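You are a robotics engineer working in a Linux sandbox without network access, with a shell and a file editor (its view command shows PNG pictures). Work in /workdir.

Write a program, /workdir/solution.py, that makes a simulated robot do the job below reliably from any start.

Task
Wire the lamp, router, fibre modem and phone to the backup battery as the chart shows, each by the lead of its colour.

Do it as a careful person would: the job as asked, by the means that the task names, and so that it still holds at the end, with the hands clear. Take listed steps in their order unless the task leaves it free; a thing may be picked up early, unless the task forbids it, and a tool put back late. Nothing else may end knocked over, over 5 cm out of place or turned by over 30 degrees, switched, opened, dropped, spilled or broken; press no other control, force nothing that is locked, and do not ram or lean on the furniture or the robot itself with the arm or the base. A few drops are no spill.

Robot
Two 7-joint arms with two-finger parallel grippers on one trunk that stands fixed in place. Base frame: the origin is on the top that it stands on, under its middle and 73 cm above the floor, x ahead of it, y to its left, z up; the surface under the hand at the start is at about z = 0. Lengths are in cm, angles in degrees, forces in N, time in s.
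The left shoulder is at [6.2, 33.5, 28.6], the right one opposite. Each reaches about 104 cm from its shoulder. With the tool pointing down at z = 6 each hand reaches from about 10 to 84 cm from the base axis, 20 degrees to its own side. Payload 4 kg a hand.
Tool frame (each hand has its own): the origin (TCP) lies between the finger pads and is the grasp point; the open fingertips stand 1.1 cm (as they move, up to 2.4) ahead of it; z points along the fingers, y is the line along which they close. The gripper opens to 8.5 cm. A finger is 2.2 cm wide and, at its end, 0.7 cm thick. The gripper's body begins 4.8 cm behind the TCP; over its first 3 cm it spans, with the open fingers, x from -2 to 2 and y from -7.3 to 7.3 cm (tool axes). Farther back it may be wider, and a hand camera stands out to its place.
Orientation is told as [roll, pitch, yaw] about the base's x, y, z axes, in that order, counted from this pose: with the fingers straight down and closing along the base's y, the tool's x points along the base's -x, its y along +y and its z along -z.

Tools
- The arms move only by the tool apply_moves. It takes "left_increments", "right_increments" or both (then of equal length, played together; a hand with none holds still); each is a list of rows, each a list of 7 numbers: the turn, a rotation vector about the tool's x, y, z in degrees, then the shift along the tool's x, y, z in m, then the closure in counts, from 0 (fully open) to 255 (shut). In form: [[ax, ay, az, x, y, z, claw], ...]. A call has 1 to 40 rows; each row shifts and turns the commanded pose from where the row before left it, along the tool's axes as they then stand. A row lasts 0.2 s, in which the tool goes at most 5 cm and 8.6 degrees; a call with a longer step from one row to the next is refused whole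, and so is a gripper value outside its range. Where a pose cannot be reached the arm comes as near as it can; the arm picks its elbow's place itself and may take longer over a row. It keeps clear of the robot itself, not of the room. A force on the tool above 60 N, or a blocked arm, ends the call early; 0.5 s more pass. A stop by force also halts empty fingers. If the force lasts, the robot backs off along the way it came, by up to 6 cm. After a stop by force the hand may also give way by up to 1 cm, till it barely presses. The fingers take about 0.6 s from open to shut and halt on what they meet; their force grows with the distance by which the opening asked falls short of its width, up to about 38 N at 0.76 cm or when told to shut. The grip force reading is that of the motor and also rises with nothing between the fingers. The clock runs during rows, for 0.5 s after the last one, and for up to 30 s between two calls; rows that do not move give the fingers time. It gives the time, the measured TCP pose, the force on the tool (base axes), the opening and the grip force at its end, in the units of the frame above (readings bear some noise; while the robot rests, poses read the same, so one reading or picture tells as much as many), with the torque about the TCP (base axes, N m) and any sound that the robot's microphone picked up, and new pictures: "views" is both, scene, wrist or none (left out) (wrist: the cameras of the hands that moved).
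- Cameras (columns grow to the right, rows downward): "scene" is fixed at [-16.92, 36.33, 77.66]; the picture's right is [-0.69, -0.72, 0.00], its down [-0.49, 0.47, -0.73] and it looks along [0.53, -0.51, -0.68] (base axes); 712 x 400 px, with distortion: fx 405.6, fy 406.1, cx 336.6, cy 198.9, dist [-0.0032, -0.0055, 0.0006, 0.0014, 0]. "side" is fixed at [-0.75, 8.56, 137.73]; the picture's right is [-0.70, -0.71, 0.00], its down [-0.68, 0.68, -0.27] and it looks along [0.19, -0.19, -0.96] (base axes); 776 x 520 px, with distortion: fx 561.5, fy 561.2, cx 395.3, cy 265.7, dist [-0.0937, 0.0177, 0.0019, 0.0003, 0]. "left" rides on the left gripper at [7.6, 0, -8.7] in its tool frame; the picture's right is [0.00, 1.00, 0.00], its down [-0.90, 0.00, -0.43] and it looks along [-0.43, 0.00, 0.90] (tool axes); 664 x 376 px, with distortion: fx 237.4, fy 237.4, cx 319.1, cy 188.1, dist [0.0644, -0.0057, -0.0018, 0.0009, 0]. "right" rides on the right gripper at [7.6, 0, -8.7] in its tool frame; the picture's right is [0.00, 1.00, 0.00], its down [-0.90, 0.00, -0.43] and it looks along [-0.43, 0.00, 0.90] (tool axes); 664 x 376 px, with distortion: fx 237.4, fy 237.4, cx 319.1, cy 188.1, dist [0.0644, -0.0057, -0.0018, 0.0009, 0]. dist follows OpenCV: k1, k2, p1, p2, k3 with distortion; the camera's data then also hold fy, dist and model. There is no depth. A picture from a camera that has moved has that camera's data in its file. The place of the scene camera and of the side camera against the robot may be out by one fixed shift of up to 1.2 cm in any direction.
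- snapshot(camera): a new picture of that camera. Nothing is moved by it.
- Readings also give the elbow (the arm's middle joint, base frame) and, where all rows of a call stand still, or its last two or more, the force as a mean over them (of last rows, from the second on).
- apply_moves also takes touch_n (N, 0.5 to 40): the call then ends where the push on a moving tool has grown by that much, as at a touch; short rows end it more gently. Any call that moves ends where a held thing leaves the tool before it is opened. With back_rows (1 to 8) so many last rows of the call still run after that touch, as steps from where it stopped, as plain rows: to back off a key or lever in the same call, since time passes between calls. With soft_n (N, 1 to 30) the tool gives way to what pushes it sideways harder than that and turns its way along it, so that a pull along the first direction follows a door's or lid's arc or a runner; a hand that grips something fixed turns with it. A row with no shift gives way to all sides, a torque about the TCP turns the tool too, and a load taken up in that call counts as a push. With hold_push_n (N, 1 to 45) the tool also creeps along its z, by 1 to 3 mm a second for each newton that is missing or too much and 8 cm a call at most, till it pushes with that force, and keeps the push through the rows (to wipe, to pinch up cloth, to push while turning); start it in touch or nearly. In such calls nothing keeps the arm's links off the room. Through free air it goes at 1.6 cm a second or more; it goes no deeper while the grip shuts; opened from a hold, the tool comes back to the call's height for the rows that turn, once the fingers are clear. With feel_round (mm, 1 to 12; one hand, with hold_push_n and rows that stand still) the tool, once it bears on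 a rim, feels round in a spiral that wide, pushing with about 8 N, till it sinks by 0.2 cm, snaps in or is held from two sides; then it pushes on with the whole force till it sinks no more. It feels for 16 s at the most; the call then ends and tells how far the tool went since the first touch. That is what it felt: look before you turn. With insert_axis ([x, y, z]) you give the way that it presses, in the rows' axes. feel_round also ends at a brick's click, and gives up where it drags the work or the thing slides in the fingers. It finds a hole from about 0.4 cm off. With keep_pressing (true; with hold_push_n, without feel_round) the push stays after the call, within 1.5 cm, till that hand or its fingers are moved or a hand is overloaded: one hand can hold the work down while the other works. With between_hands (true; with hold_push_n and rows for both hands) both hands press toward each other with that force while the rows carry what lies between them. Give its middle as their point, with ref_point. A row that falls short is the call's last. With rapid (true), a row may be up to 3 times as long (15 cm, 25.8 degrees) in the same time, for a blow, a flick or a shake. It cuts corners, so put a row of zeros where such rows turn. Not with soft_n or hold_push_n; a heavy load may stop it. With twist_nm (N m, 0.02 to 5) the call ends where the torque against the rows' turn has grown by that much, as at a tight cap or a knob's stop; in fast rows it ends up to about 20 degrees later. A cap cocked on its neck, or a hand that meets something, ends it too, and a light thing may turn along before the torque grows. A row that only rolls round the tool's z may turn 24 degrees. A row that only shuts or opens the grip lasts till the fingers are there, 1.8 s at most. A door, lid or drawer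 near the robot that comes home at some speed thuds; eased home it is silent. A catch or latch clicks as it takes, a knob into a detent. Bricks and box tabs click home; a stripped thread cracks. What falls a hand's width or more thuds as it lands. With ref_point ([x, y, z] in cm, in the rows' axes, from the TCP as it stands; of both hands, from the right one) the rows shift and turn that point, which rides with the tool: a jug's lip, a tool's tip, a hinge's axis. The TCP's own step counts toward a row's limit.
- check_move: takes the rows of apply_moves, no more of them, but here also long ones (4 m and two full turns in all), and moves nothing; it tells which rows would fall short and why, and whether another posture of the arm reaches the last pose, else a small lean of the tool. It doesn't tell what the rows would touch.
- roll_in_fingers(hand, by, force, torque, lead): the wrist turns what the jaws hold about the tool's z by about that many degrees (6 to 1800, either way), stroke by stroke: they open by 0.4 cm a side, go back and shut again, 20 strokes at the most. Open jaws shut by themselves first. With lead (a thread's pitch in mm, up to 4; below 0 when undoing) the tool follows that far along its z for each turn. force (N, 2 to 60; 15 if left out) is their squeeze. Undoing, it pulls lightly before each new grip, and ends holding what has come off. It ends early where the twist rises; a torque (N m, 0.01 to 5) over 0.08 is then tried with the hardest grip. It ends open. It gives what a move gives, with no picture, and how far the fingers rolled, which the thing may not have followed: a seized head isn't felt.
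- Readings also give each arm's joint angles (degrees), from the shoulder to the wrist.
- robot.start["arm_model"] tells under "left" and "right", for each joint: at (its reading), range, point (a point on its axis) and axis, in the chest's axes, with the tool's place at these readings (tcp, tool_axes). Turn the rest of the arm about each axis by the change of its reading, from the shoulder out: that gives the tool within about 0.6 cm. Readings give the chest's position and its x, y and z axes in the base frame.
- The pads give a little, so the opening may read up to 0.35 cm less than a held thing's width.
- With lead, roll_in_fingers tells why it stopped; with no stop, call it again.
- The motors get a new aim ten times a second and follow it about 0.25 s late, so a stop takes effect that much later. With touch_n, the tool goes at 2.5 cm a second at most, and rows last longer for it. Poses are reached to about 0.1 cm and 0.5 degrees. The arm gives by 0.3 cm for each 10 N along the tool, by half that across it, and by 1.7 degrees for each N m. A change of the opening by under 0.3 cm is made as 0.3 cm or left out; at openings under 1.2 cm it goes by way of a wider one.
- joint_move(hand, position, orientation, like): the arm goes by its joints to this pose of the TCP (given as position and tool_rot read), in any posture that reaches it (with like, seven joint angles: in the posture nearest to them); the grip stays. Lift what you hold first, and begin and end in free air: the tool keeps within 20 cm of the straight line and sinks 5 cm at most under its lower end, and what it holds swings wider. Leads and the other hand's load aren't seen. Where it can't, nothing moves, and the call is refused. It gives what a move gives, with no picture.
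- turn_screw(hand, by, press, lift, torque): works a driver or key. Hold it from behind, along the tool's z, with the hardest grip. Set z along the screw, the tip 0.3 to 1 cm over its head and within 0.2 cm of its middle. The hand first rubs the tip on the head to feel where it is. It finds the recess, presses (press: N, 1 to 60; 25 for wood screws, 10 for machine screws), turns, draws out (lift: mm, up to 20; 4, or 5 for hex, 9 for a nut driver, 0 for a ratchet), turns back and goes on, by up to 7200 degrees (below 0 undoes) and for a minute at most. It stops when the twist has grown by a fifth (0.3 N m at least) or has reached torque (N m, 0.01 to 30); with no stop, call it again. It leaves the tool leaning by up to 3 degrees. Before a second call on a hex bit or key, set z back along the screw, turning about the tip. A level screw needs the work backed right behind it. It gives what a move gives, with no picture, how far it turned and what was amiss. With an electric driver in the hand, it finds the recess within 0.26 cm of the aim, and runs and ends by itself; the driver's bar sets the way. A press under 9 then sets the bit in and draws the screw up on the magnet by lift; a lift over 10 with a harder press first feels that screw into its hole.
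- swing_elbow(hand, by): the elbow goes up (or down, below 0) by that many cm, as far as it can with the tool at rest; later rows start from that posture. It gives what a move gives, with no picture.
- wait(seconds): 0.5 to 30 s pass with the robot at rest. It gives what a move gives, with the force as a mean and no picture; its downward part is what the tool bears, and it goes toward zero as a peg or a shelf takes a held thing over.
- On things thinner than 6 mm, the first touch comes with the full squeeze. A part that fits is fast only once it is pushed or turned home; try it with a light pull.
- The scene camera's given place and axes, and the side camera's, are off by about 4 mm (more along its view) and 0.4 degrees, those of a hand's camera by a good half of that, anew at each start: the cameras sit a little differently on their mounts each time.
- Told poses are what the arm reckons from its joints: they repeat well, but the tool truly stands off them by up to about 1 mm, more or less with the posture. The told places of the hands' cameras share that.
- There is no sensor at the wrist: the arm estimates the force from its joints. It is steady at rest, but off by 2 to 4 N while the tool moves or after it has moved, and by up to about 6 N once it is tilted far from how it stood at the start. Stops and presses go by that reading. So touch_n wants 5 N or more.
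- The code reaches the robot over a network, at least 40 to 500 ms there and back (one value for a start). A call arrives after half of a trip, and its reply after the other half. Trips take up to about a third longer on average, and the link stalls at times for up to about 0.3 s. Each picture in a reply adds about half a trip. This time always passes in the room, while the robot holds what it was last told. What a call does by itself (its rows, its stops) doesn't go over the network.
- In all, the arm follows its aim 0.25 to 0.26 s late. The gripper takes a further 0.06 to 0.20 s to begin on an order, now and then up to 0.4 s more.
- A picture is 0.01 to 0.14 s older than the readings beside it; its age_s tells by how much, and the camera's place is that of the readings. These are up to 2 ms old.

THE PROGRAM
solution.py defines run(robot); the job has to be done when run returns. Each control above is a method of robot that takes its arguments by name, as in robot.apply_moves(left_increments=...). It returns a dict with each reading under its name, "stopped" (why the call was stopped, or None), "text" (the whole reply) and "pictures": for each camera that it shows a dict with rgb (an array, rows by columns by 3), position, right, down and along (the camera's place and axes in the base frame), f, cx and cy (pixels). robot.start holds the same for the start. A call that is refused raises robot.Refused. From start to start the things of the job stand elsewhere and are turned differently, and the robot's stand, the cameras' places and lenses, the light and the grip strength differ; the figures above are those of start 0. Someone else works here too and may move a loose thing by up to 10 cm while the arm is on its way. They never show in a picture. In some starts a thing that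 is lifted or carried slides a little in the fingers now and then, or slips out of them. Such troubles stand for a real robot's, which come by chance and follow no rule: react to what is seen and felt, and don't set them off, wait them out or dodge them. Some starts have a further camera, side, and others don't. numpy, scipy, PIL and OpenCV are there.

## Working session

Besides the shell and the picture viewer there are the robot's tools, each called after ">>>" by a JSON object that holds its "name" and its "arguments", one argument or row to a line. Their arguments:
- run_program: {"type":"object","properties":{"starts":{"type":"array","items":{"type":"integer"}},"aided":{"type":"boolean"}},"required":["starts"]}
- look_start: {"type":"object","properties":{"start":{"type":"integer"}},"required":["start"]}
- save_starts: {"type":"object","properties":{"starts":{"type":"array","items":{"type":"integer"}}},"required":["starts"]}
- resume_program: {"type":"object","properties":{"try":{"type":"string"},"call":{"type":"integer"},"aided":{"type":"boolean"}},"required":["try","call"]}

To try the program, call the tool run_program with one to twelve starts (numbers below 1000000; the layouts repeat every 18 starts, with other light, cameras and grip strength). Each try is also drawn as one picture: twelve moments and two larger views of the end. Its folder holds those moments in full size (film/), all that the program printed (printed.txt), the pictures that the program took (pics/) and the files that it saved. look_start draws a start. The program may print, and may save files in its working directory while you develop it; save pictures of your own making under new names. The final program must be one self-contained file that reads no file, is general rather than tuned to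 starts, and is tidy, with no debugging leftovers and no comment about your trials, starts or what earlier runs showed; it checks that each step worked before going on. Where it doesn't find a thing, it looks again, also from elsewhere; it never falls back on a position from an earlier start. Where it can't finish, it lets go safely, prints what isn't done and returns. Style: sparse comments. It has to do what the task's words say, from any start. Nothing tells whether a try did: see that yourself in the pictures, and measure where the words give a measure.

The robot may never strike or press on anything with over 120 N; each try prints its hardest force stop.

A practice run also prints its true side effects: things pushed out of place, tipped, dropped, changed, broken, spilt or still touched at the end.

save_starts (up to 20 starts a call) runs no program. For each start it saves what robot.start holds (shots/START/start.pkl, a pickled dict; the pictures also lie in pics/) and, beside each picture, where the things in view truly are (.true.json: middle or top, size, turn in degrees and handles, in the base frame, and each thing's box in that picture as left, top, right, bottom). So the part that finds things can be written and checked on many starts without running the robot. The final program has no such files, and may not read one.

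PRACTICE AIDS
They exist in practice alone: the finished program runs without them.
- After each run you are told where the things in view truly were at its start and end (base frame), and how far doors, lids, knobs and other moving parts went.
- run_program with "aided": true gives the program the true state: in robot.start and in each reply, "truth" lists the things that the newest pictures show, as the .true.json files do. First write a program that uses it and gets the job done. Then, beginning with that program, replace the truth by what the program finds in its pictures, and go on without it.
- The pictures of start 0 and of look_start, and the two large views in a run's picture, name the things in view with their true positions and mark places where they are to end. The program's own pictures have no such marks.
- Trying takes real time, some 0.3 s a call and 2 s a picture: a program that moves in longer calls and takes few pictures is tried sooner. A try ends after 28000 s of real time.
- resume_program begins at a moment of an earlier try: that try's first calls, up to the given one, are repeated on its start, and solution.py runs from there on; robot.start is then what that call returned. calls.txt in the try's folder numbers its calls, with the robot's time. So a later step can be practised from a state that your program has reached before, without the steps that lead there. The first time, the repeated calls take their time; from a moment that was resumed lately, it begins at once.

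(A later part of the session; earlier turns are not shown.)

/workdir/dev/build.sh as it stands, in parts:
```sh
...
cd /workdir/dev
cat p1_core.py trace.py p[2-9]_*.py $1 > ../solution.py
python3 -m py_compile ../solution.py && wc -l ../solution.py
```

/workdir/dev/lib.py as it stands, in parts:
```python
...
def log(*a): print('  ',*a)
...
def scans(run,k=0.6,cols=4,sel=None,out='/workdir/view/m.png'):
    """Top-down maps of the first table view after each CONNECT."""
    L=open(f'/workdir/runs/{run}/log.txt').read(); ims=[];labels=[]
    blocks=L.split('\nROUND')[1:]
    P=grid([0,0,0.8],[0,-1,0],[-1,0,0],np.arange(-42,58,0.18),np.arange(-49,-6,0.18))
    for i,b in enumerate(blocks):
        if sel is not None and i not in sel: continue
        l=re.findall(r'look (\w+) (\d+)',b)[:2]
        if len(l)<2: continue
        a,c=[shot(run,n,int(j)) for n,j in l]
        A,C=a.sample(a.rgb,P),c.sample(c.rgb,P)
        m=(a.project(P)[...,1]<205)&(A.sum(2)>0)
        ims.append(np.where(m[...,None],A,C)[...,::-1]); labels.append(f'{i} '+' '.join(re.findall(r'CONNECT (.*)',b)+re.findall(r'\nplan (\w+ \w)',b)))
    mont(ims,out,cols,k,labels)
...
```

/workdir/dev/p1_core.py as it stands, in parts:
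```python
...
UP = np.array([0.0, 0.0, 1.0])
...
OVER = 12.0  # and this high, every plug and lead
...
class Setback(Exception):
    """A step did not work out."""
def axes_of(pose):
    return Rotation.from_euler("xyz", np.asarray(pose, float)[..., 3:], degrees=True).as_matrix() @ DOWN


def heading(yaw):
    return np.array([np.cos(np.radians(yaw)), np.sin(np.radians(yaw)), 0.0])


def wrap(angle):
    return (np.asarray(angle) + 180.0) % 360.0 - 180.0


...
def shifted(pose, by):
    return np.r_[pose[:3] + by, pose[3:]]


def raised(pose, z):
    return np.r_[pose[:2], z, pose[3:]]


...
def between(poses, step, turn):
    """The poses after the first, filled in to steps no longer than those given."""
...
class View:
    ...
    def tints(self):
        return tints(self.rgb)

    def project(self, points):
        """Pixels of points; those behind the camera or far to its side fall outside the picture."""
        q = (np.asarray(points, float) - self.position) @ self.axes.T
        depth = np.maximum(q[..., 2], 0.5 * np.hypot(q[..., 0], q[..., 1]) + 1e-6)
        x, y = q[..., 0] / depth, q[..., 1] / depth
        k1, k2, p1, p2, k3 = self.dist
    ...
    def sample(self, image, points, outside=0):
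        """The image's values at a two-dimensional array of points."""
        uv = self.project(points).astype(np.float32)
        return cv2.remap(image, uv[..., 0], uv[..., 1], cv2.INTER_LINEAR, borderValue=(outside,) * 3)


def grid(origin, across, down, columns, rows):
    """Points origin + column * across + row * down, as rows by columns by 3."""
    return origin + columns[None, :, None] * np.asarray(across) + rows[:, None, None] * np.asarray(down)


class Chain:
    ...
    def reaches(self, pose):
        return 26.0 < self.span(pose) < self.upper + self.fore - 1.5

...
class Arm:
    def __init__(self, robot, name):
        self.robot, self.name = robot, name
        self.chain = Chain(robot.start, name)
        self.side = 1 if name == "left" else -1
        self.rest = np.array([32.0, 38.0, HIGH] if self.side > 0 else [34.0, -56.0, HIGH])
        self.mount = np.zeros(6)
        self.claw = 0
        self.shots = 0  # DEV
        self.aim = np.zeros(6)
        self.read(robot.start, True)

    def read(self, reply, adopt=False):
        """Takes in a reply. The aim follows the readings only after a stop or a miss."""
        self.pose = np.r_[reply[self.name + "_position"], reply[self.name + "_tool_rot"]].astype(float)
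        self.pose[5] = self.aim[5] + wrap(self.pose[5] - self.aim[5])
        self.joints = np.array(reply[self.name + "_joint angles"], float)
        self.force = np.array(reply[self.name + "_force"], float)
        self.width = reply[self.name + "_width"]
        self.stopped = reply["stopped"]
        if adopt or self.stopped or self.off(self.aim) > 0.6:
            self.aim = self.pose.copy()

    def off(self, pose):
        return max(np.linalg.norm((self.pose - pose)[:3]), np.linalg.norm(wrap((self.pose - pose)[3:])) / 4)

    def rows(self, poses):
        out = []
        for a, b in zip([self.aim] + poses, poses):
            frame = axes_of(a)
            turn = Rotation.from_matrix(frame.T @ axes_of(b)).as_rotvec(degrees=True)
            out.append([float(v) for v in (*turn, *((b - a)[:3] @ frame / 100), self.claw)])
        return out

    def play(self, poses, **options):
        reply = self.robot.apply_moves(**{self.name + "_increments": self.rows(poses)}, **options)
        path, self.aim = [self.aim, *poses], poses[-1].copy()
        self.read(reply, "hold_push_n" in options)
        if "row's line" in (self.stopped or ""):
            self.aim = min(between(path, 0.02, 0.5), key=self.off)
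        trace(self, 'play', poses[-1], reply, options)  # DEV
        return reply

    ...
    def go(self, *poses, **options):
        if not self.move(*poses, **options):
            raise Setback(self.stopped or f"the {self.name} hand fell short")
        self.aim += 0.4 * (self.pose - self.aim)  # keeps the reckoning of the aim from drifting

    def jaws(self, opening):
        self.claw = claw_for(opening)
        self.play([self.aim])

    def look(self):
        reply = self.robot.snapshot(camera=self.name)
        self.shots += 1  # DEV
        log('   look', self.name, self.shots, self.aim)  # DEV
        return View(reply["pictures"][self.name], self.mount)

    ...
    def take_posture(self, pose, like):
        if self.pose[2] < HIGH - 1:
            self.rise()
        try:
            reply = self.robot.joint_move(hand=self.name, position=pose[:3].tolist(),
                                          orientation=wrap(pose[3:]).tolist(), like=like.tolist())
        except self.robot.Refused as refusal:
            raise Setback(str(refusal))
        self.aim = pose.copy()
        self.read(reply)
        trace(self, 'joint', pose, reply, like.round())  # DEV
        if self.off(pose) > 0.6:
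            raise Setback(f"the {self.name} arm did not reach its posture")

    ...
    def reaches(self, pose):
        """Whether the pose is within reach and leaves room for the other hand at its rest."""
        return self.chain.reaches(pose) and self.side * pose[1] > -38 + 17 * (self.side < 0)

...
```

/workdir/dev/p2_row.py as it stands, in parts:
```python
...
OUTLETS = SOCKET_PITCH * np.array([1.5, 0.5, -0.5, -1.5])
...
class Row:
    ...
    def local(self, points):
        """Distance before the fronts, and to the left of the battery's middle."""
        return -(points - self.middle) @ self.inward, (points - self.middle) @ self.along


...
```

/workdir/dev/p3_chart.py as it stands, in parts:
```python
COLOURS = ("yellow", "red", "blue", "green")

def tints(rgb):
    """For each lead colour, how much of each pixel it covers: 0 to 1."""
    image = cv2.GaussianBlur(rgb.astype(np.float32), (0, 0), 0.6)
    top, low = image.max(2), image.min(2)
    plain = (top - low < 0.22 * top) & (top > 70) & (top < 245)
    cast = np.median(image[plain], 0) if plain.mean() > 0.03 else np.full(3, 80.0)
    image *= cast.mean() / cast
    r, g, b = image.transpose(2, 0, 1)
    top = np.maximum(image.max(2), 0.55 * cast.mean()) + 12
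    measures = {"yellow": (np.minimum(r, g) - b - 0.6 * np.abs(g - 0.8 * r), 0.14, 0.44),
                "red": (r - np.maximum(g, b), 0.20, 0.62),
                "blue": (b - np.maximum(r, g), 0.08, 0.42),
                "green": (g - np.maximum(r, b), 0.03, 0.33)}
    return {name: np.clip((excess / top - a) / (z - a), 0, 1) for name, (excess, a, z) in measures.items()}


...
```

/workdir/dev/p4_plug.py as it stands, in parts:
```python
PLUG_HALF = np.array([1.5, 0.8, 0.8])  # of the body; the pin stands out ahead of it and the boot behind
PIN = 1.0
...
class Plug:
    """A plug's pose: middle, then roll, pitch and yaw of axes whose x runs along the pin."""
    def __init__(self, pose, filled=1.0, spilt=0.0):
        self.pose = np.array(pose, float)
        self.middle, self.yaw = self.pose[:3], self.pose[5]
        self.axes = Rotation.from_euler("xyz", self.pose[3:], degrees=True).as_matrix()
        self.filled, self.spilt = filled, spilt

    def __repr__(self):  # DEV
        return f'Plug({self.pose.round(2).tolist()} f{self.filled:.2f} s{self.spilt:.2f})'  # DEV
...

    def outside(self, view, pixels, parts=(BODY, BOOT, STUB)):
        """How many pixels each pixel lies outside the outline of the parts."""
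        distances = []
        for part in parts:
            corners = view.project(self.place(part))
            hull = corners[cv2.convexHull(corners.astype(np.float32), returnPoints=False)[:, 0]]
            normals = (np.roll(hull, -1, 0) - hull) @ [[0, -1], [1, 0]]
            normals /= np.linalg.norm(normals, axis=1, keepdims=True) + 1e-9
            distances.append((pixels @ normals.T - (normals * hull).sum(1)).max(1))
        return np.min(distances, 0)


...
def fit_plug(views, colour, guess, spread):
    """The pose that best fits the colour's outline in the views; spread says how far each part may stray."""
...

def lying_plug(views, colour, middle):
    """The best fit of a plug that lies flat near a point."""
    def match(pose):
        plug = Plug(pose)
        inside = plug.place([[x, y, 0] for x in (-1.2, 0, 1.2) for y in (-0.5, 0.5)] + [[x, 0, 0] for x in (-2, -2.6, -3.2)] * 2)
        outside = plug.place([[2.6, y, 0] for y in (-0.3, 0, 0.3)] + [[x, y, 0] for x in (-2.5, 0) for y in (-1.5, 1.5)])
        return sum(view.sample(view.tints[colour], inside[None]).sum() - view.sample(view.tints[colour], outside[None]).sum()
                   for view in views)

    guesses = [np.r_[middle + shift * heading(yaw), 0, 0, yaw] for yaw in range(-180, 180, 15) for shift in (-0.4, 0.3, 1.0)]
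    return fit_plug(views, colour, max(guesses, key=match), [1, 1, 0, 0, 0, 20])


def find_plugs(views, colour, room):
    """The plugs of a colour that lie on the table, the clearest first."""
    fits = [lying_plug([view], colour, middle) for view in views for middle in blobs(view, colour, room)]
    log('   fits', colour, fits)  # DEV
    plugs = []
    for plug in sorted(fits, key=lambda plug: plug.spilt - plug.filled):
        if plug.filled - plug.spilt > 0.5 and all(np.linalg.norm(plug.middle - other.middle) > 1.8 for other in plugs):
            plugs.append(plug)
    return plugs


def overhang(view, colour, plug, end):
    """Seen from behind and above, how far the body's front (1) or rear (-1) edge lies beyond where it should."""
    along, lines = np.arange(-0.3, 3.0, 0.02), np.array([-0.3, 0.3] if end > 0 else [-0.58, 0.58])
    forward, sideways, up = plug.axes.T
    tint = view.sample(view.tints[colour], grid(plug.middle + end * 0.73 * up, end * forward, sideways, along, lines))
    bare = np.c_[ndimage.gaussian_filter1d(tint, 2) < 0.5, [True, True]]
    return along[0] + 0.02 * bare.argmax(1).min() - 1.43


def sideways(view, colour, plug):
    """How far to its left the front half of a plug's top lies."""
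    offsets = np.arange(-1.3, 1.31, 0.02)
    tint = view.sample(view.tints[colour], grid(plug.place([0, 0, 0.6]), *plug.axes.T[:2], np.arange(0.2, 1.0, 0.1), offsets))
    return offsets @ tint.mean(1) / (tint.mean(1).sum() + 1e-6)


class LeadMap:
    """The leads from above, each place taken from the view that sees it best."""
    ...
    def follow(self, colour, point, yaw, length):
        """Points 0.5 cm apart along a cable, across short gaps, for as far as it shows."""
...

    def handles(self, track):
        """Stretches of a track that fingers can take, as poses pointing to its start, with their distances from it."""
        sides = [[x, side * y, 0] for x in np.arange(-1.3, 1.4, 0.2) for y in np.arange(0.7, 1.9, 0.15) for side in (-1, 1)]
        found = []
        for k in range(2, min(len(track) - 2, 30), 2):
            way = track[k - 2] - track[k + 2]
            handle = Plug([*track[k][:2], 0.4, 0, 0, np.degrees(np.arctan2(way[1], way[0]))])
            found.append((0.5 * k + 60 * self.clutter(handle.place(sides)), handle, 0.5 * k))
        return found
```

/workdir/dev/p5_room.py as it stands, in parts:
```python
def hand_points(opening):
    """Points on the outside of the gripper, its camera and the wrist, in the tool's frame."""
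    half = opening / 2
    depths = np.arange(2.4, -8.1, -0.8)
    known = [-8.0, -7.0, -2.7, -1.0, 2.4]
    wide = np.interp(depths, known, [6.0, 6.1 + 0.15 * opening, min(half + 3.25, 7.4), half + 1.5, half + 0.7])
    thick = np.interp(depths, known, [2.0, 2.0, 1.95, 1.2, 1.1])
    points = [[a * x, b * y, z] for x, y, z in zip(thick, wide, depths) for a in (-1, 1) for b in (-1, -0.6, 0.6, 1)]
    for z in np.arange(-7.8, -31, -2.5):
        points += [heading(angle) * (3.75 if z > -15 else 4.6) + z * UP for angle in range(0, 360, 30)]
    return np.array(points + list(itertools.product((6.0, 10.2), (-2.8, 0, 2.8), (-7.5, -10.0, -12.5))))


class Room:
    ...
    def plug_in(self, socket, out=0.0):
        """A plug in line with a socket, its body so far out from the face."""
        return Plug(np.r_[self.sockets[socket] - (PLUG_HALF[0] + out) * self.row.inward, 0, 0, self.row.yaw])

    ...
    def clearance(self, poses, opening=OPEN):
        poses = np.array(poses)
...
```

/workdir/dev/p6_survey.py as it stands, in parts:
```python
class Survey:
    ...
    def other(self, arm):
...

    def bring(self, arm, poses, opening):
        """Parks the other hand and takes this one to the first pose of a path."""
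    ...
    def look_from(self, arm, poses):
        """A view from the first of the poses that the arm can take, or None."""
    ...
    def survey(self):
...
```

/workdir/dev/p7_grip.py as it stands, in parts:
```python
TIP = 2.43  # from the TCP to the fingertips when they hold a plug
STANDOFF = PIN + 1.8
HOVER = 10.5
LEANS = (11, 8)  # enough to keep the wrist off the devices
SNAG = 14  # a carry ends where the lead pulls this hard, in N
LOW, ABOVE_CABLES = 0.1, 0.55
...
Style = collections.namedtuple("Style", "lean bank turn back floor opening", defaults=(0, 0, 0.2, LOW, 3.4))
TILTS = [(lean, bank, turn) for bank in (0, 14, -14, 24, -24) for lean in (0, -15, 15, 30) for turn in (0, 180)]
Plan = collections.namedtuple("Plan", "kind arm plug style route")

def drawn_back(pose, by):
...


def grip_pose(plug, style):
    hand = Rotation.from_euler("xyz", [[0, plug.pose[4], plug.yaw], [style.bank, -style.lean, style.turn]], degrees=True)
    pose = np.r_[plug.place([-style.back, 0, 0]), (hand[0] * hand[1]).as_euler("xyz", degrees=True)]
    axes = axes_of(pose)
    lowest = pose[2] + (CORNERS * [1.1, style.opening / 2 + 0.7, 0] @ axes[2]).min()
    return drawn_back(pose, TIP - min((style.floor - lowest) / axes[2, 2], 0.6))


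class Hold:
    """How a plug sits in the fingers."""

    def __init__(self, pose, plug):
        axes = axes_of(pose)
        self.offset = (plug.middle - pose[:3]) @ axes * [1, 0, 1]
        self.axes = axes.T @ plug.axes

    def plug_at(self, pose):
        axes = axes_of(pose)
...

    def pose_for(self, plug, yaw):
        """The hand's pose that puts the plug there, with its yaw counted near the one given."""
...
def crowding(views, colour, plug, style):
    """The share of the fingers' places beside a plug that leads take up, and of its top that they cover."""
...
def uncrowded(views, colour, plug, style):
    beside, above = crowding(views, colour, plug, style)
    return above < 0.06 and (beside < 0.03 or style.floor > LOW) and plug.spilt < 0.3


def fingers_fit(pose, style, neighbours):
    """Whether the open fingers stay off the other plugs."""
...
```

```bash
cd /workdir/dev; python3 - <<'E'
import re
def sub(f,a,b):
    s=open(f).read(); assert s.count(a)==1,(f,a,s.count(a)); open(f,'w').write(s.replace(a,b))
# core
sub('p1_core.py','''        return tints(self.rgb)
''','''        return tints(self.rgb)

    @functools.cached_property
    def deep_tints(self):
        """Tints that hold up in the gripper's shadow."""
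        return tints(self.rgb, 0.1)
''')
sub('p1_core.py','''        self.claw = 0
''','''        self.claw = 0
        self.heard = ""
''')
sub('p1_core.py','''        self.stopped = reply["stopped"]
''','''        self.stopped = reply["stopped"]
        self.listen(reply)
''')
sub('p1_core.py','''    def off(self, pose):''','''    def listen(self, reply):
        self.heard += reply["text"].partition("heard:")[2].partition("\\n")[0]

    def off(self, pose):''')
sub('p1_core.py','''        reply = self.robot.apply_moves(**{self.name + "_increments": self.rows(poses)}, **options)
''','''        reply = self.call(self.robot.apply_moves, **{self.name + "_increments": self.rows(poses)}, **options)
''')
sub('p1_core.py','''    def play(self, poses, **options):''','''    def call(self, control, **arguments):
        try:
            return control(**arguments)
        except self.robot.Refused as refusal:
            raise Setback(str(refusal))

    def play(self, poses, **options):''')
sub('p1_core.py','''        reply = self.robot.snapshot(camera=self.name)
''','''        reply = self.call(self.robot.snapshot, camera=self.name)
        self.listen(reply)
''')
sub('p1_core.py','''        try:
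            reply = self.robot.joint_move(hand=self.name, position=pose[:3].tolist(),
                                          orientation=wrap(pose[3:]).tolist(), like=like.tolist())
        except self.robot.Refused as refusal:
            raise Setback(str(refusal))
''','''        reply = self.call(self.robot.joint_move, hand=self.name, position=pose[:3].tolist(),
                          orientation=wrap(pose[3:]).tolist(), like=like.tolist())
''')
sub('p1_core.py','''        self.force = np.array(reply[self.name + "_force"], float)
''','''        self.force = np.array(reply[self.name + "_force"], float)  # DEV
''')
sub('p3_chart.py','''def tints(rgb):
    """For each lead colour, how much of each pixel it covers: 0 to 1."""''','''def tints(rgb, dark=0.55):
    """For each lead colour, how much of each pixel it covers: 0 to 1. Colours darker than dark count for less."""''')
sub('p3_chart.py','0.55 * cast.mean()','dark * cast.mean()')
sub('p5_room.py','for a in (-1, 1) for b in (-1, -0.6, 0.6, 1)]','for a in (-1, -0.5, 0, 0.5, 1) for b in (-1, -0.6, 0.6, 1)]')
# plugs
sub('p4_plug.py','''        self.filled, self.spilt = filled, spilt
''','''        self.filled, self.spilt = filled, spilt
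        self.clear = filled - spilt > 0.5
''')
sub('p4_plug.py','''    def outside(self, view, pixels''','''    def reversed(self):
        return Plug(self.pose * [1, 1, 1, -1, -1, 1] + [0, 0, 0, 0, 0, 180], self.filled, self.spilt)

    def rolled(self, angle):
        """The plug turned about its own axis, and raised as it rolls on the table."""
        rise = 0.55 * (np.abs(heading(angle)).sum() - 1)
        return Plug([*(self.middle + rise * UP), angle, *self.pose[4:]])

    def outside(self, view, pixels''')
sub('p4_plug.py','''    return fit_plug(views, colour, max(guesses, key=match), [1, 1, 0, 0, 0, 20])
''','''    plug = fit_plug(views, colour, max(guesses, key=match), [1, 1, 0, 0, 0, 20])
    if sum(boot_shows(view, colour, plug.reversed()) - boot_shows(view, colour, plug) - 0.1 for view in views) > 0:
        return fit_plug(views, colour, plug.reversed().pose, [1, 1, 0, 0, 0, 20])
    return plug
''')
sub('p4_plug.py','''def lying_plug(views''','''def boot_shows(view, colour, plug):
    """How much of the colour there is where the boot should be; the pin at the other end has none."""
    return view.sample(view.deep_tints[colour], plug.place([[[x, 0, 0] for x in np.linspace(-2.4, -1.8, 7)]])).mean()


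def lying_plug(views''')
sub('p4_plug.py','''        if plug.filled - plug.spilt > 0.5 and all(np.linalg.norm(plug.middle - other.middle) > 1.8 for other in plugs):''',
'''        if (plug.clear or plug.filled > 0.75) and all(np.linalg.norm(plug.middle - other.middle) > 1.8 for other in plugs):''')
s=open('p4_plug.py').read()
a=s.index('    along, lines = np.arange(-0.3'); b=s.index('def sideways')
s=s[:a]+'''    along, lines = np.arange(0.2, 3.0, 0.02), np.array([-0.3, 0.3] if end > 0 else [-0.58, 0.58])
    forward, left, up = plug.axes.T
    tint = view.sample(view.deep_tints[colour], grid(plug.middle + end * 0.73 * up, end * forward, left, along, lines))
    tint = ndimage.gaussian_filter1d(tint, 2)
    bare = np.c_[tint < 0.5 * np.maximum.accumulate(tint, 1).clip(0.3), [True, True]]
    return along[0] + 0.02 * bare.argmax(1).min() - 1.43


'''+s[b:]
a=s.index('    def handles')
s=s[:a]+'''    def tracks_from(self, colour, point):
        """The cables of a colour that lead away from a point."""
        yaws = np.arange(0, 360, 4)
        ways = np.array([heading(yaw) for yaw in yaws])
        ring = self.read(self.tints[colour], point + np.multiply.outer([2.9, 3.3, 3.7], ways)).mean(0)
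        ring = ndimage.gaussian_filter1d(ring, 1.0, mode="wrap")
        peaks = (ring > 0.2) & (ring == ndimage.maximum_filter1d(ring, 7, mode="wrap"))
        return [self.follow(colour, point + 2.5 * way, yaw, 16) for way, yaw in zip(ways[peaks], yaws[peaks])]

    def handles(self, track):
        """Stretches of a track as poses pointing to its start, each with its cost and its distance from there."""
        along = np.arange(-1.3, 1.4, 0.2)
        sides = [[x, side * y, 0] for x in along for y in np.arange(0.7, 1.9, 0.15) for side in (-1, 1)]
        middle = [[x, y, 0] for x in along for y in np.linspace(-0.75, 0.75, 11)]
        found = []
        for k in range(2, min(len(track) - 2, 30), 2):
            way = track[k - 2] - track[k + 2]
            handle = Plug([*track[k][:2], 0.4, 0, 0, np.degrees(np.arctan2(way[1], way[0]))])
            doubled = max(self.clutter(handle.place(middle)) - 0.42, 0)
            found.append((0.5 * k + 60 * (self.clutter(handle.place(sides)) + doubled), handle, 0.5 * k))
        return found


'''
open('p4_plug.py','w').write(s)
# grips
sub('p7_grip.py','''    hand = Rotation.from_euler("xyz", [[0, plug.pose[4], plug.yaw], [style.bank, -style.lean, style.turn]], degrees=True)
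''','''    plug = plug.rolled(style.bank)
    hand = Rotation.from_euler("xyz", [plug.pose[3:], [0, -style.lean, style.turn]], degrees=True)
''')
sub('p7_grip.py','''    def __init__(self, pose, plug):
        axes = axes_of(pose)
''','''    def __init__(self, pose, plug, style):
        axes, plug = axes_of(pose), plug.rolled(style.bank)
''')
sub('p7_grip.py','''and plug.spilt < 0.3''','''and plug.clear and plug.spilt < 0.3''')
sub('p7_grip.py','''Plan = collections.namedtuple("Plan", "kind arm plug style route")''','''UPRIGHT = [Style(lean, opening=opening) for lean in LEANS for opening in (3.4, 2.6)]
BANKED = [Style(lean, side * bank, opening=2.6) for bank in (7, 14, 20) for side in (1, -1) for lean in LEANS]
Plan = collections.namedtuple("Plan", "kind colour socket plug style arm route")''')
E
cat > p8_plan.py <<'E'
class Planner(Survey):
    """Looks over the leads and works out how to take the next plug."""

    def __init__(self, robot):
        super().__init__(robot)
        self.wiring = {}
        self.table, self.plugs, self.map = [], {}, None
        self.laid = {}  # by colour: the socket that a plug was on its way to, and where it was put down
        self.tugs = []

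    def ends(self, colour):
        return [socket for socket in self.wiring[colour] if socket in self.room.seated]

    def open_ends(self, colour):
        return [socket for socket in self.wiring[colour] if socket not in self.room.seated]

    def before(self, plug):
        return self.room.row.local(plug.middle)[0]

    def look_over(self, arm, aside):
        row = self.room.row
        for before, z, lean in (13, 28, -14), (10, 26, 2):
            view = self.look_from(arm, (row.pose(before, aside, z, lean, arm.side * yaw) for yaw in (0, 20, -20, 40, -40)))
            if view is not None:
                self.table.append(view)
        if not self.table:
            raise Setback("the table could not be looked over")
        self.plugs = {colour: find_plugs(self.table, colour, self.room)[:len(self.open_ends(colour))]
                      for colour in COLOURS if self.open_ends(colour)}
        self.map = LeadMap(self.table, self.room)
        log('plugs', self.plugs)  # DEV

    def search(self, colour):
        """Looks from the sides as well while a loose plug of the colour is not seen clearly."""
        for arm in self.arm, self.other(self.arm):
            if sum(plug.clear for plug in self.plugs[colour]) < len(self.open_ends(colour)):
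                self.look_over(arm, 26 * arm.side)

    def pairs(self, colour):
        """The loose plugs with their sockets, the one to take first in front.

        The left plug of a lead's loop goes to the left socket, as the cable would curl otherwise."""
        plugs = sorted(self.plugs[colour], key=lambda plug: (not plug.clear, self.before(plug)))
        sockets = sorted(self.open_ends(colour), key=lambda socket: self.room.row.local(self.room.sockets[socket])[1])
        meant, place = self.laid.get(colour, (None, None))
        if meant in sockets:
            plugs.sort(key=lambda plug: np.linalg.norm(plug.middle - place))
            sockets.sort(key=lambda socket: socket != meant)
        elif len(plugs) == 2 and np.cross(plugs[0].axes[:, 0] + plugs[1].axes[:, 0], plugs[0].middle - plugs[1].middle)[2] > 0:
            sockets.reverse()
        return list(zip(plugs, sockets))

    def tethered(self, colour, poses):
        """Whether the lead is long enough for the hand to take these poses."""
        return all(np.linalg.norm(pose[:3] - self.room.plug_in(socket).middle) < REACH_OF_LEAD
                   for pose in poses for socket in self.ends(colour))

    def routes(self, colour, start, end):
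        """Ways to carry a plug between two poses that keep clear of the row and within the lead's length."""
        row = self.room.row
        far = np.linalg.norm((end - start)[:3]) > 28
        for height, retreat in itertools.product((13, 19, 24), (0, 4)):
            lifted, above = [raised(shifted(pose, -row.inward * np.clip(10 - row.local(pose[:3])[0], 0, 2 + retreat)), height)
                             for pose in (drawn_back(start, 4), end)]
            middle = raised(shifted((lifted + above) / 2, -row.inward * retreat), max(height, 24 * far))
            route = [drawn_back(start, 4), lifted, middle, above, end]
            if self.tethered(colour, route[1:]) and self.room.clearance(between(route[:-1], 2.0, 10.0), 1.6) > 0.4:
                yield route

    def carrier(self, colour, plug, style, goal):
        """The arm and the route that take a plug to a goal most easily, or None."""
        pose = grip_pose(plug, style)
        end = Hold(pose, plug, style).pose_for(goal, pose[5])
        best = (0.15, None)
        for arm in self.arm, self.other(self.arm):
            if min(arm.ease([pose]), arm.ease([end])) > best[0]:
                for route in self.routes(colour, pose, end):
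                    ease = arm.ease([drawn_back(pose, HOVER), pose, *route])
                    if ease > 0.5:
                        return arm, route
                    if ease > best[0]:
                        best = (ease, (arm, route))
        return best[1]

    def fits(self, plug, style):
        """Whether the hand has room for this grip."""
        pose = grip_pose(plug, style)
        others = [other for plugs in self.plugs.values() for other in plugs
                  if np.linalg.norm(other.middle - plug.middle) > 1.2]
        return (fingers_fit(pose, style, others)
                and self.room.clearance([drawn_back(pose, by) for by in np.linspace(0, HOVER, 6)], style.opening) > 0.25)

    def clutter(self, plug):
        span = np.arange(-3.5, 3.6, 0.25)
        return self.map.clutter(plug.place(grid(np.zeros(3), [1, 0, 0], [0, 1, 0], span, span)))

    def free_spots(self, colour, socket, plug, ahead):
        """Bare places to lay down a plug that lies so far ahead of the grip, from which it can go to its socket."""
        row, spots = self.room.row, []
        for before, aside, share in itertools.product(range(9, 24, 2), range(-30, 31, 3), (0, 0.5, 1)):
            spot = Plug(np.r_[row.at(before, aside, PLUG_HALF[2]), 0, 0, plug.yaw + share * wrap(row.yaw - plug.yaw)])
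            move = np.linalg.norm(spot.place([-ahead, 0, 0]) - plug.middle)
            if move > 5:
                spots.append((200 * self.clutter(spot) + 0.4 * move + 0.2 * abs(aside) + 2 * share, spot))
        spots = [spot for _, spot in sorted(spots, key=lambda entry: entry[0])[:40]]
        goal = self.room.plug_in(socket, STANDOFF)
        good = list(itertools.islice((spot for spot in spots if self.carrier(colour, spot, UPRIGHT[0], goal)), 4))
        return [Plug([*spot.place([-ahead, 0, 0])[:2], plug.middle[2], *spot.pose[3:]]) for spot in good + spots[:5]]

    def plan_direct(self, colour, socket, plug):
        for style in UPRIGHT + BANKED + [style._replace(floor=ABOVE_CABLES) for style in UPRIGHT + BANKED[:4]]:
            if uncrowded(self.table, colour, plug, style) and self.fits(plug, style):
                if way := self.carrier(colour, plug, style, self.room.plug_in(socket, STANDOFF)):
                    return Plan("direct", colour, socket, plug, style, *way)

    def plan_shift(self, kind, colour, socket, plug, ahead, styles):
        spots = None
        for style in styles:
            if self.fits(plug, style) and any(arm.ease([grip_pose(plug, style)]) > 0.3 for arm in self.arms):
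                spots = spots or self.free_spots(colour, socket, plug, ahead)
                for spot in spots:
                    if way := self.carrier(colour, plug, style, spot):
                        return Plan(kind, colour, socket, plug, style, *way)

    def plan_move(self, colour, socket, plug):
        for floor in LOW, ABOVE_CABLES:
            if uncrowded(self.table, colour, plug, Style(0, floor=floor, opening=2.6)):
                styles = (Style(*tilt, floor=floor, opening=2.6) for tilt in TILTS)
                if plan := self.plan_shift("move", colour, socket, plug, 0, styles):
                    return plan

    def plan_pull(self, colour, socket, tracks):
        handles = [(cost + 6 * sum(np.linalg.norm(handle.middle - used) < 2.5 for used in self.tugs), handle, distance)
                   for track in tracks for cost, handle, distance in self.map.handles(track)]
        for _, handle, distance in sorted(handles, key=lambda entry: entry[0])[:10]:
            styles = (Style(*tilt, back=0, floor=0, opening=2.0) for tilt in TILTS if abs(tilt[1]) < 20)
            if plan := self.plan_shift("tug", colour, socket, handle, min(distance + 2, 7), styles):
                self.tugs.append(handle.middle)
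                return plan

    def plan_tug(self, colour, socket, plug):
        own = self.map.follow(colour, plug.place([-2, 0, 0]), plug.yaw + 180, 16)
        return self.plan_pull(colour, socket, [own] if plug.clear and len(own) > 6 else self.map.tracks_from(colour, plug.middle))

    def plan(self, colour, stuck):
        """Straight to the socket if possible; else the plug is first moved, or tugged free by its cable.

        A plug close before the row goes first, as the seated plugs would later be in its way."""
        pairs = self.pairs(colour)
        groups = [pairs[:1], pairs[1:]] if pairs and self.before(pairs[0][0]) < CLOSE and stuck < 4 else [pairs]
        ways = [self.plan_direct, self.plan_move, self.plan_tug]
        first = (0, 0, 1, 2)[stuck % 4]
        for group, way in itertools.product(groups, ways[first:] + ways[:first]):
            for plug, socket in group:
                if plan := way(colour, socket, plug):
                    return plan
        starts = [self.room.plug_in(end, 3).middle for end in self.ends(colour)]
        tails = [self.map.follow(colour, start, self.room.row.yaw + 180, 58)[:40:-1] for start in starts]
        if plan := self.plan_pull(colour, self.open_ends(colour)[0], tails):
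            return plan
        raise Setback(f"no {colour} plug can be taken hold of")


E
sed -i 's/^SNAG = 14 .*/&\nREACH_OF_LEAD = 48.5\nCLOSE = 8.0  # a plug this near to the row is in the way of those to be seated/' p7_grip.py
cat > p9_job.py <<'E'
class Job(Planner):
    def __init__(self, robot):
        super().__init__(robot)
        self.plan_in_hand, self.hold = None, None
        self.unchecked = set()
        self.attempts, self.stuck = collections.Counter(), collections.Counter()

    def near(self, pose, away=0.0):
        """A pose drawn back along the fingers, with its yaw counted as the hand's is."""
        pose = drawn_back(pose, away)
        pose[5] = self.arm.aim[5] + wrap(pose[5] - self.arm.aim[5])
        return pose

    def side_view(self):
        """A view from beside the hand's place, which shows a plug's height and tilt."""
        arm, back = self.arm, self.arm.aim.copy()
        for reach, drop in (10, 3), (-10, 3), (7, 0), (-7, 0):
            aside = shifted(back, reach * heading(back[5] + 90) - drop * UP)
            if (arm.reaches(aside) and self.room.clearance(between([back, aside], 2.0, 10.0), arm.width) > 0.8
                    and arm.chain.ease(arm.joints[None], [back, aside])[0] > 0.3):
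                arm.go(aside)
                view = arm.look()
                arm.go(back)
                return [view]
        return []

    def locate(self, plan):
        """The plug's pose from close by, with the hand ending just over it."""
        arm, colour, views = self.arm, plan.colour, [self.arm.look()]
        plug = lying_plug(views, colour, plan.plug.middle)
        log('high', plug, np.round(crowding(views, colour, plug, plan.style), 2))  # DEV
        if plan.kind == "move" and abs(wrap(plug.yaw - plan.plug.yaw)) > 90:
            plug = plug.reversed()
        if (plug.filled - plug.spilt < 0.4 or np.linalg.norm(plug.middle - plan.plug.middle) > 1.2
                or abs(wrap(plug.yaw - plan.plug.yaw)) > 25):
            raise Setback(f"the {colour} plug is not where it was")
        side = self.side_view()
        arm.go(self.near(grip_pose(plug, plan.style), 3.5), touch_n=10)
        views += side + [arm.look()]
        free = fit_plug(views, colour, plug.pose, [0.5, 0.5, 0.5, 10, 10 * len(side), 10])
        flat = fit_plug(views, colour, plug.pose, [0.5, 0.5, 0, 0, 0, 10])
        log('low', flat, 'free', free)  # DEV
        if free.filled - free.spilt < 0.4:
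            raise Setback(f"the {colour} plug has moved")
        steepest = np.degrees(np.arcsin(np.clip((free.middle[2] - 0.72) / 1.25, 0, 0.5)))
        pitch = np.clip(free.pose[4], -steepest, steepest)
        return Plug([*free.middle, 0, pitch, free.yaw]) if free.middle[2] > 0.95 or abs(pitch) > 7 else flat

    def locate_cable(self, plan):
        view, handle = self.arm.look(), plan.plug
        offsets = np.arange(-0.9, 0.91, 0.05)
        tint = view.sample(view.tints[plan.colour], grid(handle.middle, *handle.axes.T[:2], np.arange(-1, 1.1, 0.1), offsets))
        profile = ndimage.gaussian_filter1d(tint.mean(1), 3)
        if profile.max() < 0.3:
            raise Setback(f"the {plan.colour} lead is not where it was")
        return Plug(shifted(handle.pose, offsets[profile.argmax()] * handle.axes[:, 1]))

    def grasp(self, plan, plug):
        arm, pose = self.arm, self.near(grip_pose(plug, plan.style))
        arm.go(self.near(pose, 2.5), touch_n=10)
        arm.move(pose, step=0.4, touch_n=8)
        if arm.off(pose) > 0.35:
            raise Setback(f"a finger met something beside the {plan.colour} plug")
        arm.jaws(0)
        least, most = {"move": (1.0, 2.4), "tug": (0.05, 0.6)}.get(plan.kind, (1.35, 1.8))
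        if not least < arm.width < most:
            raise Setback(f"the fingers did not close on the {plan.colour} lead alone")
        self.plan_in_hand, self.hold = plan, Hold(arm.pose, plug, plan.style)

    def let_go(self):
        self.hold = None
        self.arm.jaws(2.0 if self.arm.width < 1 else 2.8)
        self.arm.move(self.near(self.arm.aim, 6.0), touch_n=SNAG)

    def lay_down(self, pose):
        arm = self.arm
        arm.move(raised(pose, pose[2] + 2), touch_n=SNAG)
        arm.move(raised(arm.aim, pose[2] + 0.1), step=0.4, touch_n=7)
        self.laid[self.plan_in_hand.colour] = self.plan_in_hand.socket, arm.pose[:3]
        self.let_go()

    def put_aside(self):
        """Lays down what the hand holds on a bare place nearby, well before the row."""
        arm, row, plug = self.arm, self.room.row, self.hold.plug_at(self.arm.pose)
        back = shifted(arm.aim, -row.inward * max(6.5 - row.local(arm.aim[:3])[0], 0))
        high = max(back[2], 9.0)
        (before, aside), level = row.local(back[:3]), self.plan_in_hand.plug.middle[2]
        spots = [Plug(np.r_[row.at(max(before + out, CLOSE + 0.5), aside + along, level), 0, 0, plug.yaw])
                 for out in range(-4, 11, 2) for along in range(-8, 9, 2)]
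        for spot in sorted(spots, key=lambda spot: 200 * self.clutter(spot) + np.linalg.norm((spot.middle - plug.middle)[:2])):
            pose = self.hold.pose_for(spot, arm.aim[5])
            path = [back, raised(back, high), raised(pose, high), pose]
            if (arm.reaches(pose) and self.tethered(self.plan_in_hand.colour, [pose]) and self.room.clearance([pose], 2.8) > 0.4
                    and arm.chain.ease(arm.joints[None], path)[0] > 0.1):
                if not arm.move(*path[:-1], touch_n=SNAG):
                    pose = raised(arm.aim, pose[2])
                return self.lay_down(pose)
        self.lay_down(raised(back, TIP + 0.3))

    def stands_out(self, colour, socket):
        """How far a plug stands out of its socket as the hand's camera sees it; infinite if it is not there."""
        view, home = self.arm.look(), self.room.plug_in(socket)
        body = home.place([[[x, y, 0] for x in (-1.2, -0.8, -0.4) for y in (-0.3, 0, 0.3)]])
        out, there = overhang(view, colour, home, -1), view.sample(view.deep_tints[colour], body).mean()
        log('seated', [round(float(out), 2)], f'f{there:.2f}')  # DEV
        return out if there > 0.6 and -0.35 < out < PIN + 0.2 else np.inf

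    def push_home(self, colour, socket):
        """Pushes the held plug in until it snaps or is seen to be home; else draws it out again."""
        arm, inward = self.arm, self.room.row.inward
        for force, slack in (28, HOME), (40, HOME), (40, 2 * HOME):
            snaps = arm.heard.count("snap")
            arm.move(shifted(arm.aim, (0.6 + force / 12) * inward), step=0.25, touch_n=force)
            log('pushed', force, [round(float((self.hold.plug_at(arm.pose).middle - self.room.plug_in(socket).middle) @ inward), 2)], arm.heard.count("snap") > snaps)  # DEV
            if arm.heard.count("snap") > snaps or self.stands_out(colour, socket) < slack:
                return self.let_go()
        self.room.seated.discard(socket)
        arm.move(shifted(arm.aim, -STANDOFF * inward), step=0.3, touch_n=40)
        raise Setback(f"the {colour} plug would not go home")

    def insert(self, colour, socket):
        """Lines the pin up, feels for the hole if it meets the rim, and pushes the plug home."""
        arm, hold, room, inward = self.arm, self.hold, self.room, self.room.row.inward
        miss = np.zeros(3)

        def at(out):
            return shifted(hold.pose_for(room.plug_in(socket, out), arm.aim[5]), miss)

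        def gap():
            return (room.plug_in(socket).middle - hold.plug_at(arm.pose).middle) @ inward

        def pin_off():
            off = hold.plug_at(arm.pose).place([PLUG_HALF[0] + PIN / 2, 0, 0]) - room.sockets[socket]
            return off - inward * (off @ inward)

        arm.go(at(STANDOFF), touch_n=SNAG)
        view, plug = arm.look(), hold.plug_at(arm.pose)
        log('inhand', np.array([sideways(view, colour, plug), overhang(view, colour, plug, 1), overhang(view, colour, plug, -1), boot_shows(view, colour, plug)]))  # DEV
        if arm.width < 1.0 or boot_shows(view, colour, plug) < 0.6:
            raise Setback(f"the {colour} plug slid in the fingers")
        hold.offset[1] = np.clip(sideways(view, colour, plug), -0.25, 0.25)
        arm.go(at(PIN + 0.5), touch_n=SNAG)
        self.unchecked.add(socket)
        miss -= 0.4 * pin_off()
        arm.move(at(PIN + 0.3), at(-0.1), step=0.2, touch_n=6)
        log('touch', pin_off() - gap() * inward)  # DEV
        if gap() > 0.75:
            arm.play([arm.aim] * 2, hold_push_n=10, feel_round=5, insert_axis=(inward @ axes_of(arm.aim)).tolist())
            log('felt', pin_off() - gap() * inward)  # DEV
            if gap() > 0.75:
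                arm.move(at(STANDOFF), touch_n=30)
                raise Setback(f"the {colour} plug missed its socket")
            miss = pin_off()
            arm.move(at(gap()))
        self.push_home(colour, socket)
        room.seated.add(socket)
        self.laid.pop(colour, None)
        if self.stands_out(colour, socket) < HOME:
            self.unchecked.discard(socket)

    def carry_out(self, plan):
        arm, pose = plan.arm, grip_pose(plan.plug, plan.style)
        self.bring(arm, [drawn_back(pose, HOVER), pose, *plan.route], plan.style.opening)
        self.grasp(plan, self.locate_cable(plan) if plan.kind == "tug" else self.locate(plan))
        self.stuck[plan.colour] = 0
        if plan.kind == "direct":
            view, plug = arm.look(), self.hold.plug_at(arm.pose)
            log('gripped', np.array([overhang(view, plan.colour, plug, 1), overhang(view, plan.colour, plug, -1), boot_shows(view, plan.colour, plug)]))  # DEV
            if boot_shows(view, plan.colour, plug) < 0.85:
                raise Setback(f"the {plan.colour} plug is not held with its pin ahead")
        turn = np.r_[np.zeros(5), 360 * np.round((arm.aim[5] - plan.route[0][5]) / 360)]
        route = [pose + turn for pose in plan.route]
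        arm.go(*route[:-1], touch_n=SNAG)
        if plan.kind == "direct":
            self.insert(plan.colour, plan.socket)
        else:
            self.lay_down(route[-1])

    def urgency(self, colour):
        """Plugs near the row or bound for the battery come first, then the leads with the least slack.

        So no lead lies under a finished one when it has to be pulled tight."""
        for plug, socket in self.pairs(colour)[:1]:
            if not self.ends(colour) and (socket < len(OUTLETS) or self.before(plug) < CLOSE):
                return self.attempts[colour] // 6, self.before(plug)
        return self.attempts[colour] // 6, 200 - np.linalg.norm(np.subtract(*self.room.sockets[list(self.wiring[colour])]))

    def connect_next(self):
        log('ROUND')  # DEV
        self.table = []
        self.look_over(self.arm, 4 * self.arm.side)
        colour = min(self.plugs, key=self.urgency)
        self.attempts[colour] += 1
        self.stuck[colour] += 1
        self.search(colour)
        t0 = time.process_time()  # DEV
        log('CONNECT', colour, 9)  # DEV
        plan = self.plan(colour, self.stuck[colour] - 1)
        log('plan', plan.kind, plan.arm.name, plan.plug, tuple(plan.style), f'{time.process_time() - t0:.1f}s', 'socket', plan.socket)  # DEV
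        self.carry_out(plan)

    def inspect(self, socket):
        """Looks whether a socket has its plug, and presses one home that stands out."""
        colour = next(colour for colour, sockets in self.wiring.items() if socket in sockets)
        log('INSPECT', colour, socket)  # DEV
        home, inward = self.room.plug_in(socket), self.room.row.inward
        for arm, style in itertools.product((self.arm, self.other(self.arm)), UPRIGHT[1::2]):
            pose = grip_pose(home, style)
            path = [shifted(drawn_back(pose, 6), -1.5 * inward), pose]
            if arm.ease(path) > 0.15:
                break
        self.bring(arm, path, 3.0)
        out = self.stands_out(colour, socket)
        if out == np.inf:
            self.room.seated.discard(socket)
        elif out > HOME:
            self.grasp(Plan("press", colour, socket, home.rolled(0), style, arm, []), self.room.plug_in(socket, out))
            self.push_home(colour, socket)
        if out < np.inf:
            self.room.seated.add(socket)
        self.unchecked.discard(socket)

    def recover(self):
        """Frees the hand and lifts it."""
        if self.hold is not None and self.arm.width > 0.05:
            self.put_aside()
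        elif self.arm.aim[2] < OVER - 2:
            self.let_go()
        self.hold = None

    def attempt(self, step, *arguments):
        try:
            step(*arguments)
        except Setback as setback:
            log('SETBACK', setback)  # DEV
            self.recover()

    def work(self):
        self.wiring = self.survey()
        for _ in range(ROUNDS):
            if len(self.room.seated) < len(self.room.sockets):
                self.attempt(self.connect_next)
            if len(self.room.seated) == len(self.room.sockets) or any("pop" in arm.heard for arm in self.arms):
                self.unchecked |= self.room.seated
                self.left.heard = self.right.heard = ""
            for socket in sorted(self.unchecked, key=lambda socket: -self.arm.side * self.room.sockets[socket][1]):
                self.attempt(self.inspect, socket)
            if len(self.room.seated - self.unchecked) == len(self.room.sockets):
                return

    def undone(self):
        if not self.wiring:
            return ["no lead is plugged in"]
        return [f"the {colour} lead is not plugged into {end}" for colour, sockets in self.wiring.items()
                for socket, end in zip(sockets, ("the battery", "its device")) if socket not in self.room.seated]


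def run(robot):
    job = Job(robot)
    for step in job.work, job.recover, job.left.park, job.right.park:
        try:
            step()
        except Setback as setback:
            print("Trouble:", setback)
    print("Not done: " + "; ".join(job.undone()) if job.undone() else "All four leads are plugged in.")
E
sed -i 's/^SNAG = 14 .*/&\nHOME = 0.13  # a seated plug stands out less than this\nROUNDS = 30/' p7_grip.py
cat > rep.py <<'E'
import sys,re,glob
# compact report of runs: rep.py 008 [starts]
n=lambda x,k=2:','.join(f'{float(v):.{k}f}'.replace('0.','.') for v in re.findall(r'-?\d+\.?\d*(?:e-?\d+)?',x))
brief='-b' in sys.argv
sel=[a for a in sys.argv[2:] if a!='-b']
for f in sorted(glob.glob(f'/workdir/runs/{sys.argv[1]}_start*/log.txt'),key=lambda f:int(re.search(r'start(\d+)',f)[1])):
    s=re.search(r'start(\d+)',f)[1]
    if sel and s not in sel: continue
    L=open(f).read(); print('== start',s,'L',int(s)%18,re.findall(r'SURVEY.*',L),'t',re.findall(r'  t(\d+) ',L)[-1],open(f.replace('log.txt','printed.txt')).read().strip()[-150:])
    for i,b in enumerate(L.split('\nROUND')[1:]):
        o=[f'{i}'];odd=False
        for l in b.split('\n'):
            if m:=re.match(r'CONNECT (\w)',l): o+=[m[1]]
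            elif m:=re.match(r'plan (\w+) (\w)\w+ Plug\(\[(.*?)\].*?\) \((.*?)\) (\S+)s socket (\d)',l):
                p=eval(m[3]); st=eval(m[4]); o[-1]+=m[6]; odd|=m[1]!='direct'
                o+=[m[1],m[2].upper(),f'({p[0]:.0f},{p[1]:.0f},{p[5]:.0f})',f'l{st[0]}'+f'b{st[1]}'*bool(st[1])+'T'*bool(st[2])+'^'*(st[4]>0.3)]+[m[5]+'s']*(float(m[5])>8)
            elif m:=re.search(r'free Plug\(\[(.*?)\]',l): p=eval(m[1]); o+=[f'z{p[2]:.2f} p{p[4]:.0f}']*(p[2]>0.92 or abs(p[4])>5)
            elif m:=re.match(r'gripped \[(.*?)\]',l): o+=['g'+n(m[1]).replace(',1.00','')]
            elif m:=re.match(r'inhand \[(.*?)\]',l): o+=['ih'+n(m[1]).replace(',1.00','')]
            elif m:=re.match(r'touch \[(.*?)\]',l): o+=['T'+n(m[1]).split(',')[0]]
            elif m:=re.match(r'felt (.*)',l): o+=['FELT'+n(m[1])]
            elif m:=re.match(r'pushed (\d+) \[(.*?)\] (\w)',l): o+=[f'P{m[1]}:'+n(m[2])+'*'*(m[3]=='T')]
            elif m:=re.match(r'seated \[(.*?)\] f(\S+)',l): o+=['S'+n(m[1])+('f'+m[2])*(float(m[2])<0.95)]
            elif m:=re.match(r'INSPECT \w+ (\d)',l): o+=['I'+m[1]]
            elif m:=re.match(r'SETBACK (.*)',l): odd=True; o+=['!! '+re.sub(r'stopped in row (\d+) \(.*?\): the force on the tool changed.*',r'SNAG row \1',m[1])[:110]]
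            elif m:=re.search(r'heard: ([^\']*)',l):
                if m[1]!='snap': odd=True; o+=['<'+m[1]+'>']
        if odd or not brief or 'INSPECT' in b: print(' '.join(o))
E
sed -i "s/labels.append(f'{i} '+' '.join(re.findall(r'CONNECT (.\*)',b)/labels.append(f'{i} '+' '.join(re.findall(r'CONNECT (\\\\w+)',b)/" lib.py
bash build.sh; grep -n "labels.append" lib.py; grep -n "sockets" p2_row.py | head -20
```

```text
1470 ../solution.py
53:        ims.append(np.where(m[...,None],A,C)[...,::-1]); labels.append(f'{i} '+' '.join(re.findall(r'CONNECT (\w+)',b)+re.findall(r'\nplan (\w+ \w)',b)))
27:    """The line of device fronts: its middle is the battery's, inward points into the sockets."""
66:    """The sockets in the row beside the battery, from left to right."""
95:def adjust(pictures, sockets, row):
96:    """Fits the sockets and both hand cameras' mounts to all sightings; the first four are the battery's."""
98:    mounts, sockets = np.zeros((len(names), 6)), np.array(sockets)
104:                for i, socket in enumerate(sockets):
116:                         (points - sockets).ravel() / 2]
118:        fit = least_squares(misfit, np.r_[mounts.ravel(), sockets.ravel()], loss="soft_l1", f_scale=2.0, max_nfev=15)
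119:        mounts, sockets = fit.x[:mounts.size].reshape(mounts.shape), fit.x[mounts.size:].reshape(-1, 3)
120:    counts = np.bincount([sighting[2] for sighting in sightings], minlength=len(sockets))
122:    return dict(zip(names, mounts)), sockets, counts
```

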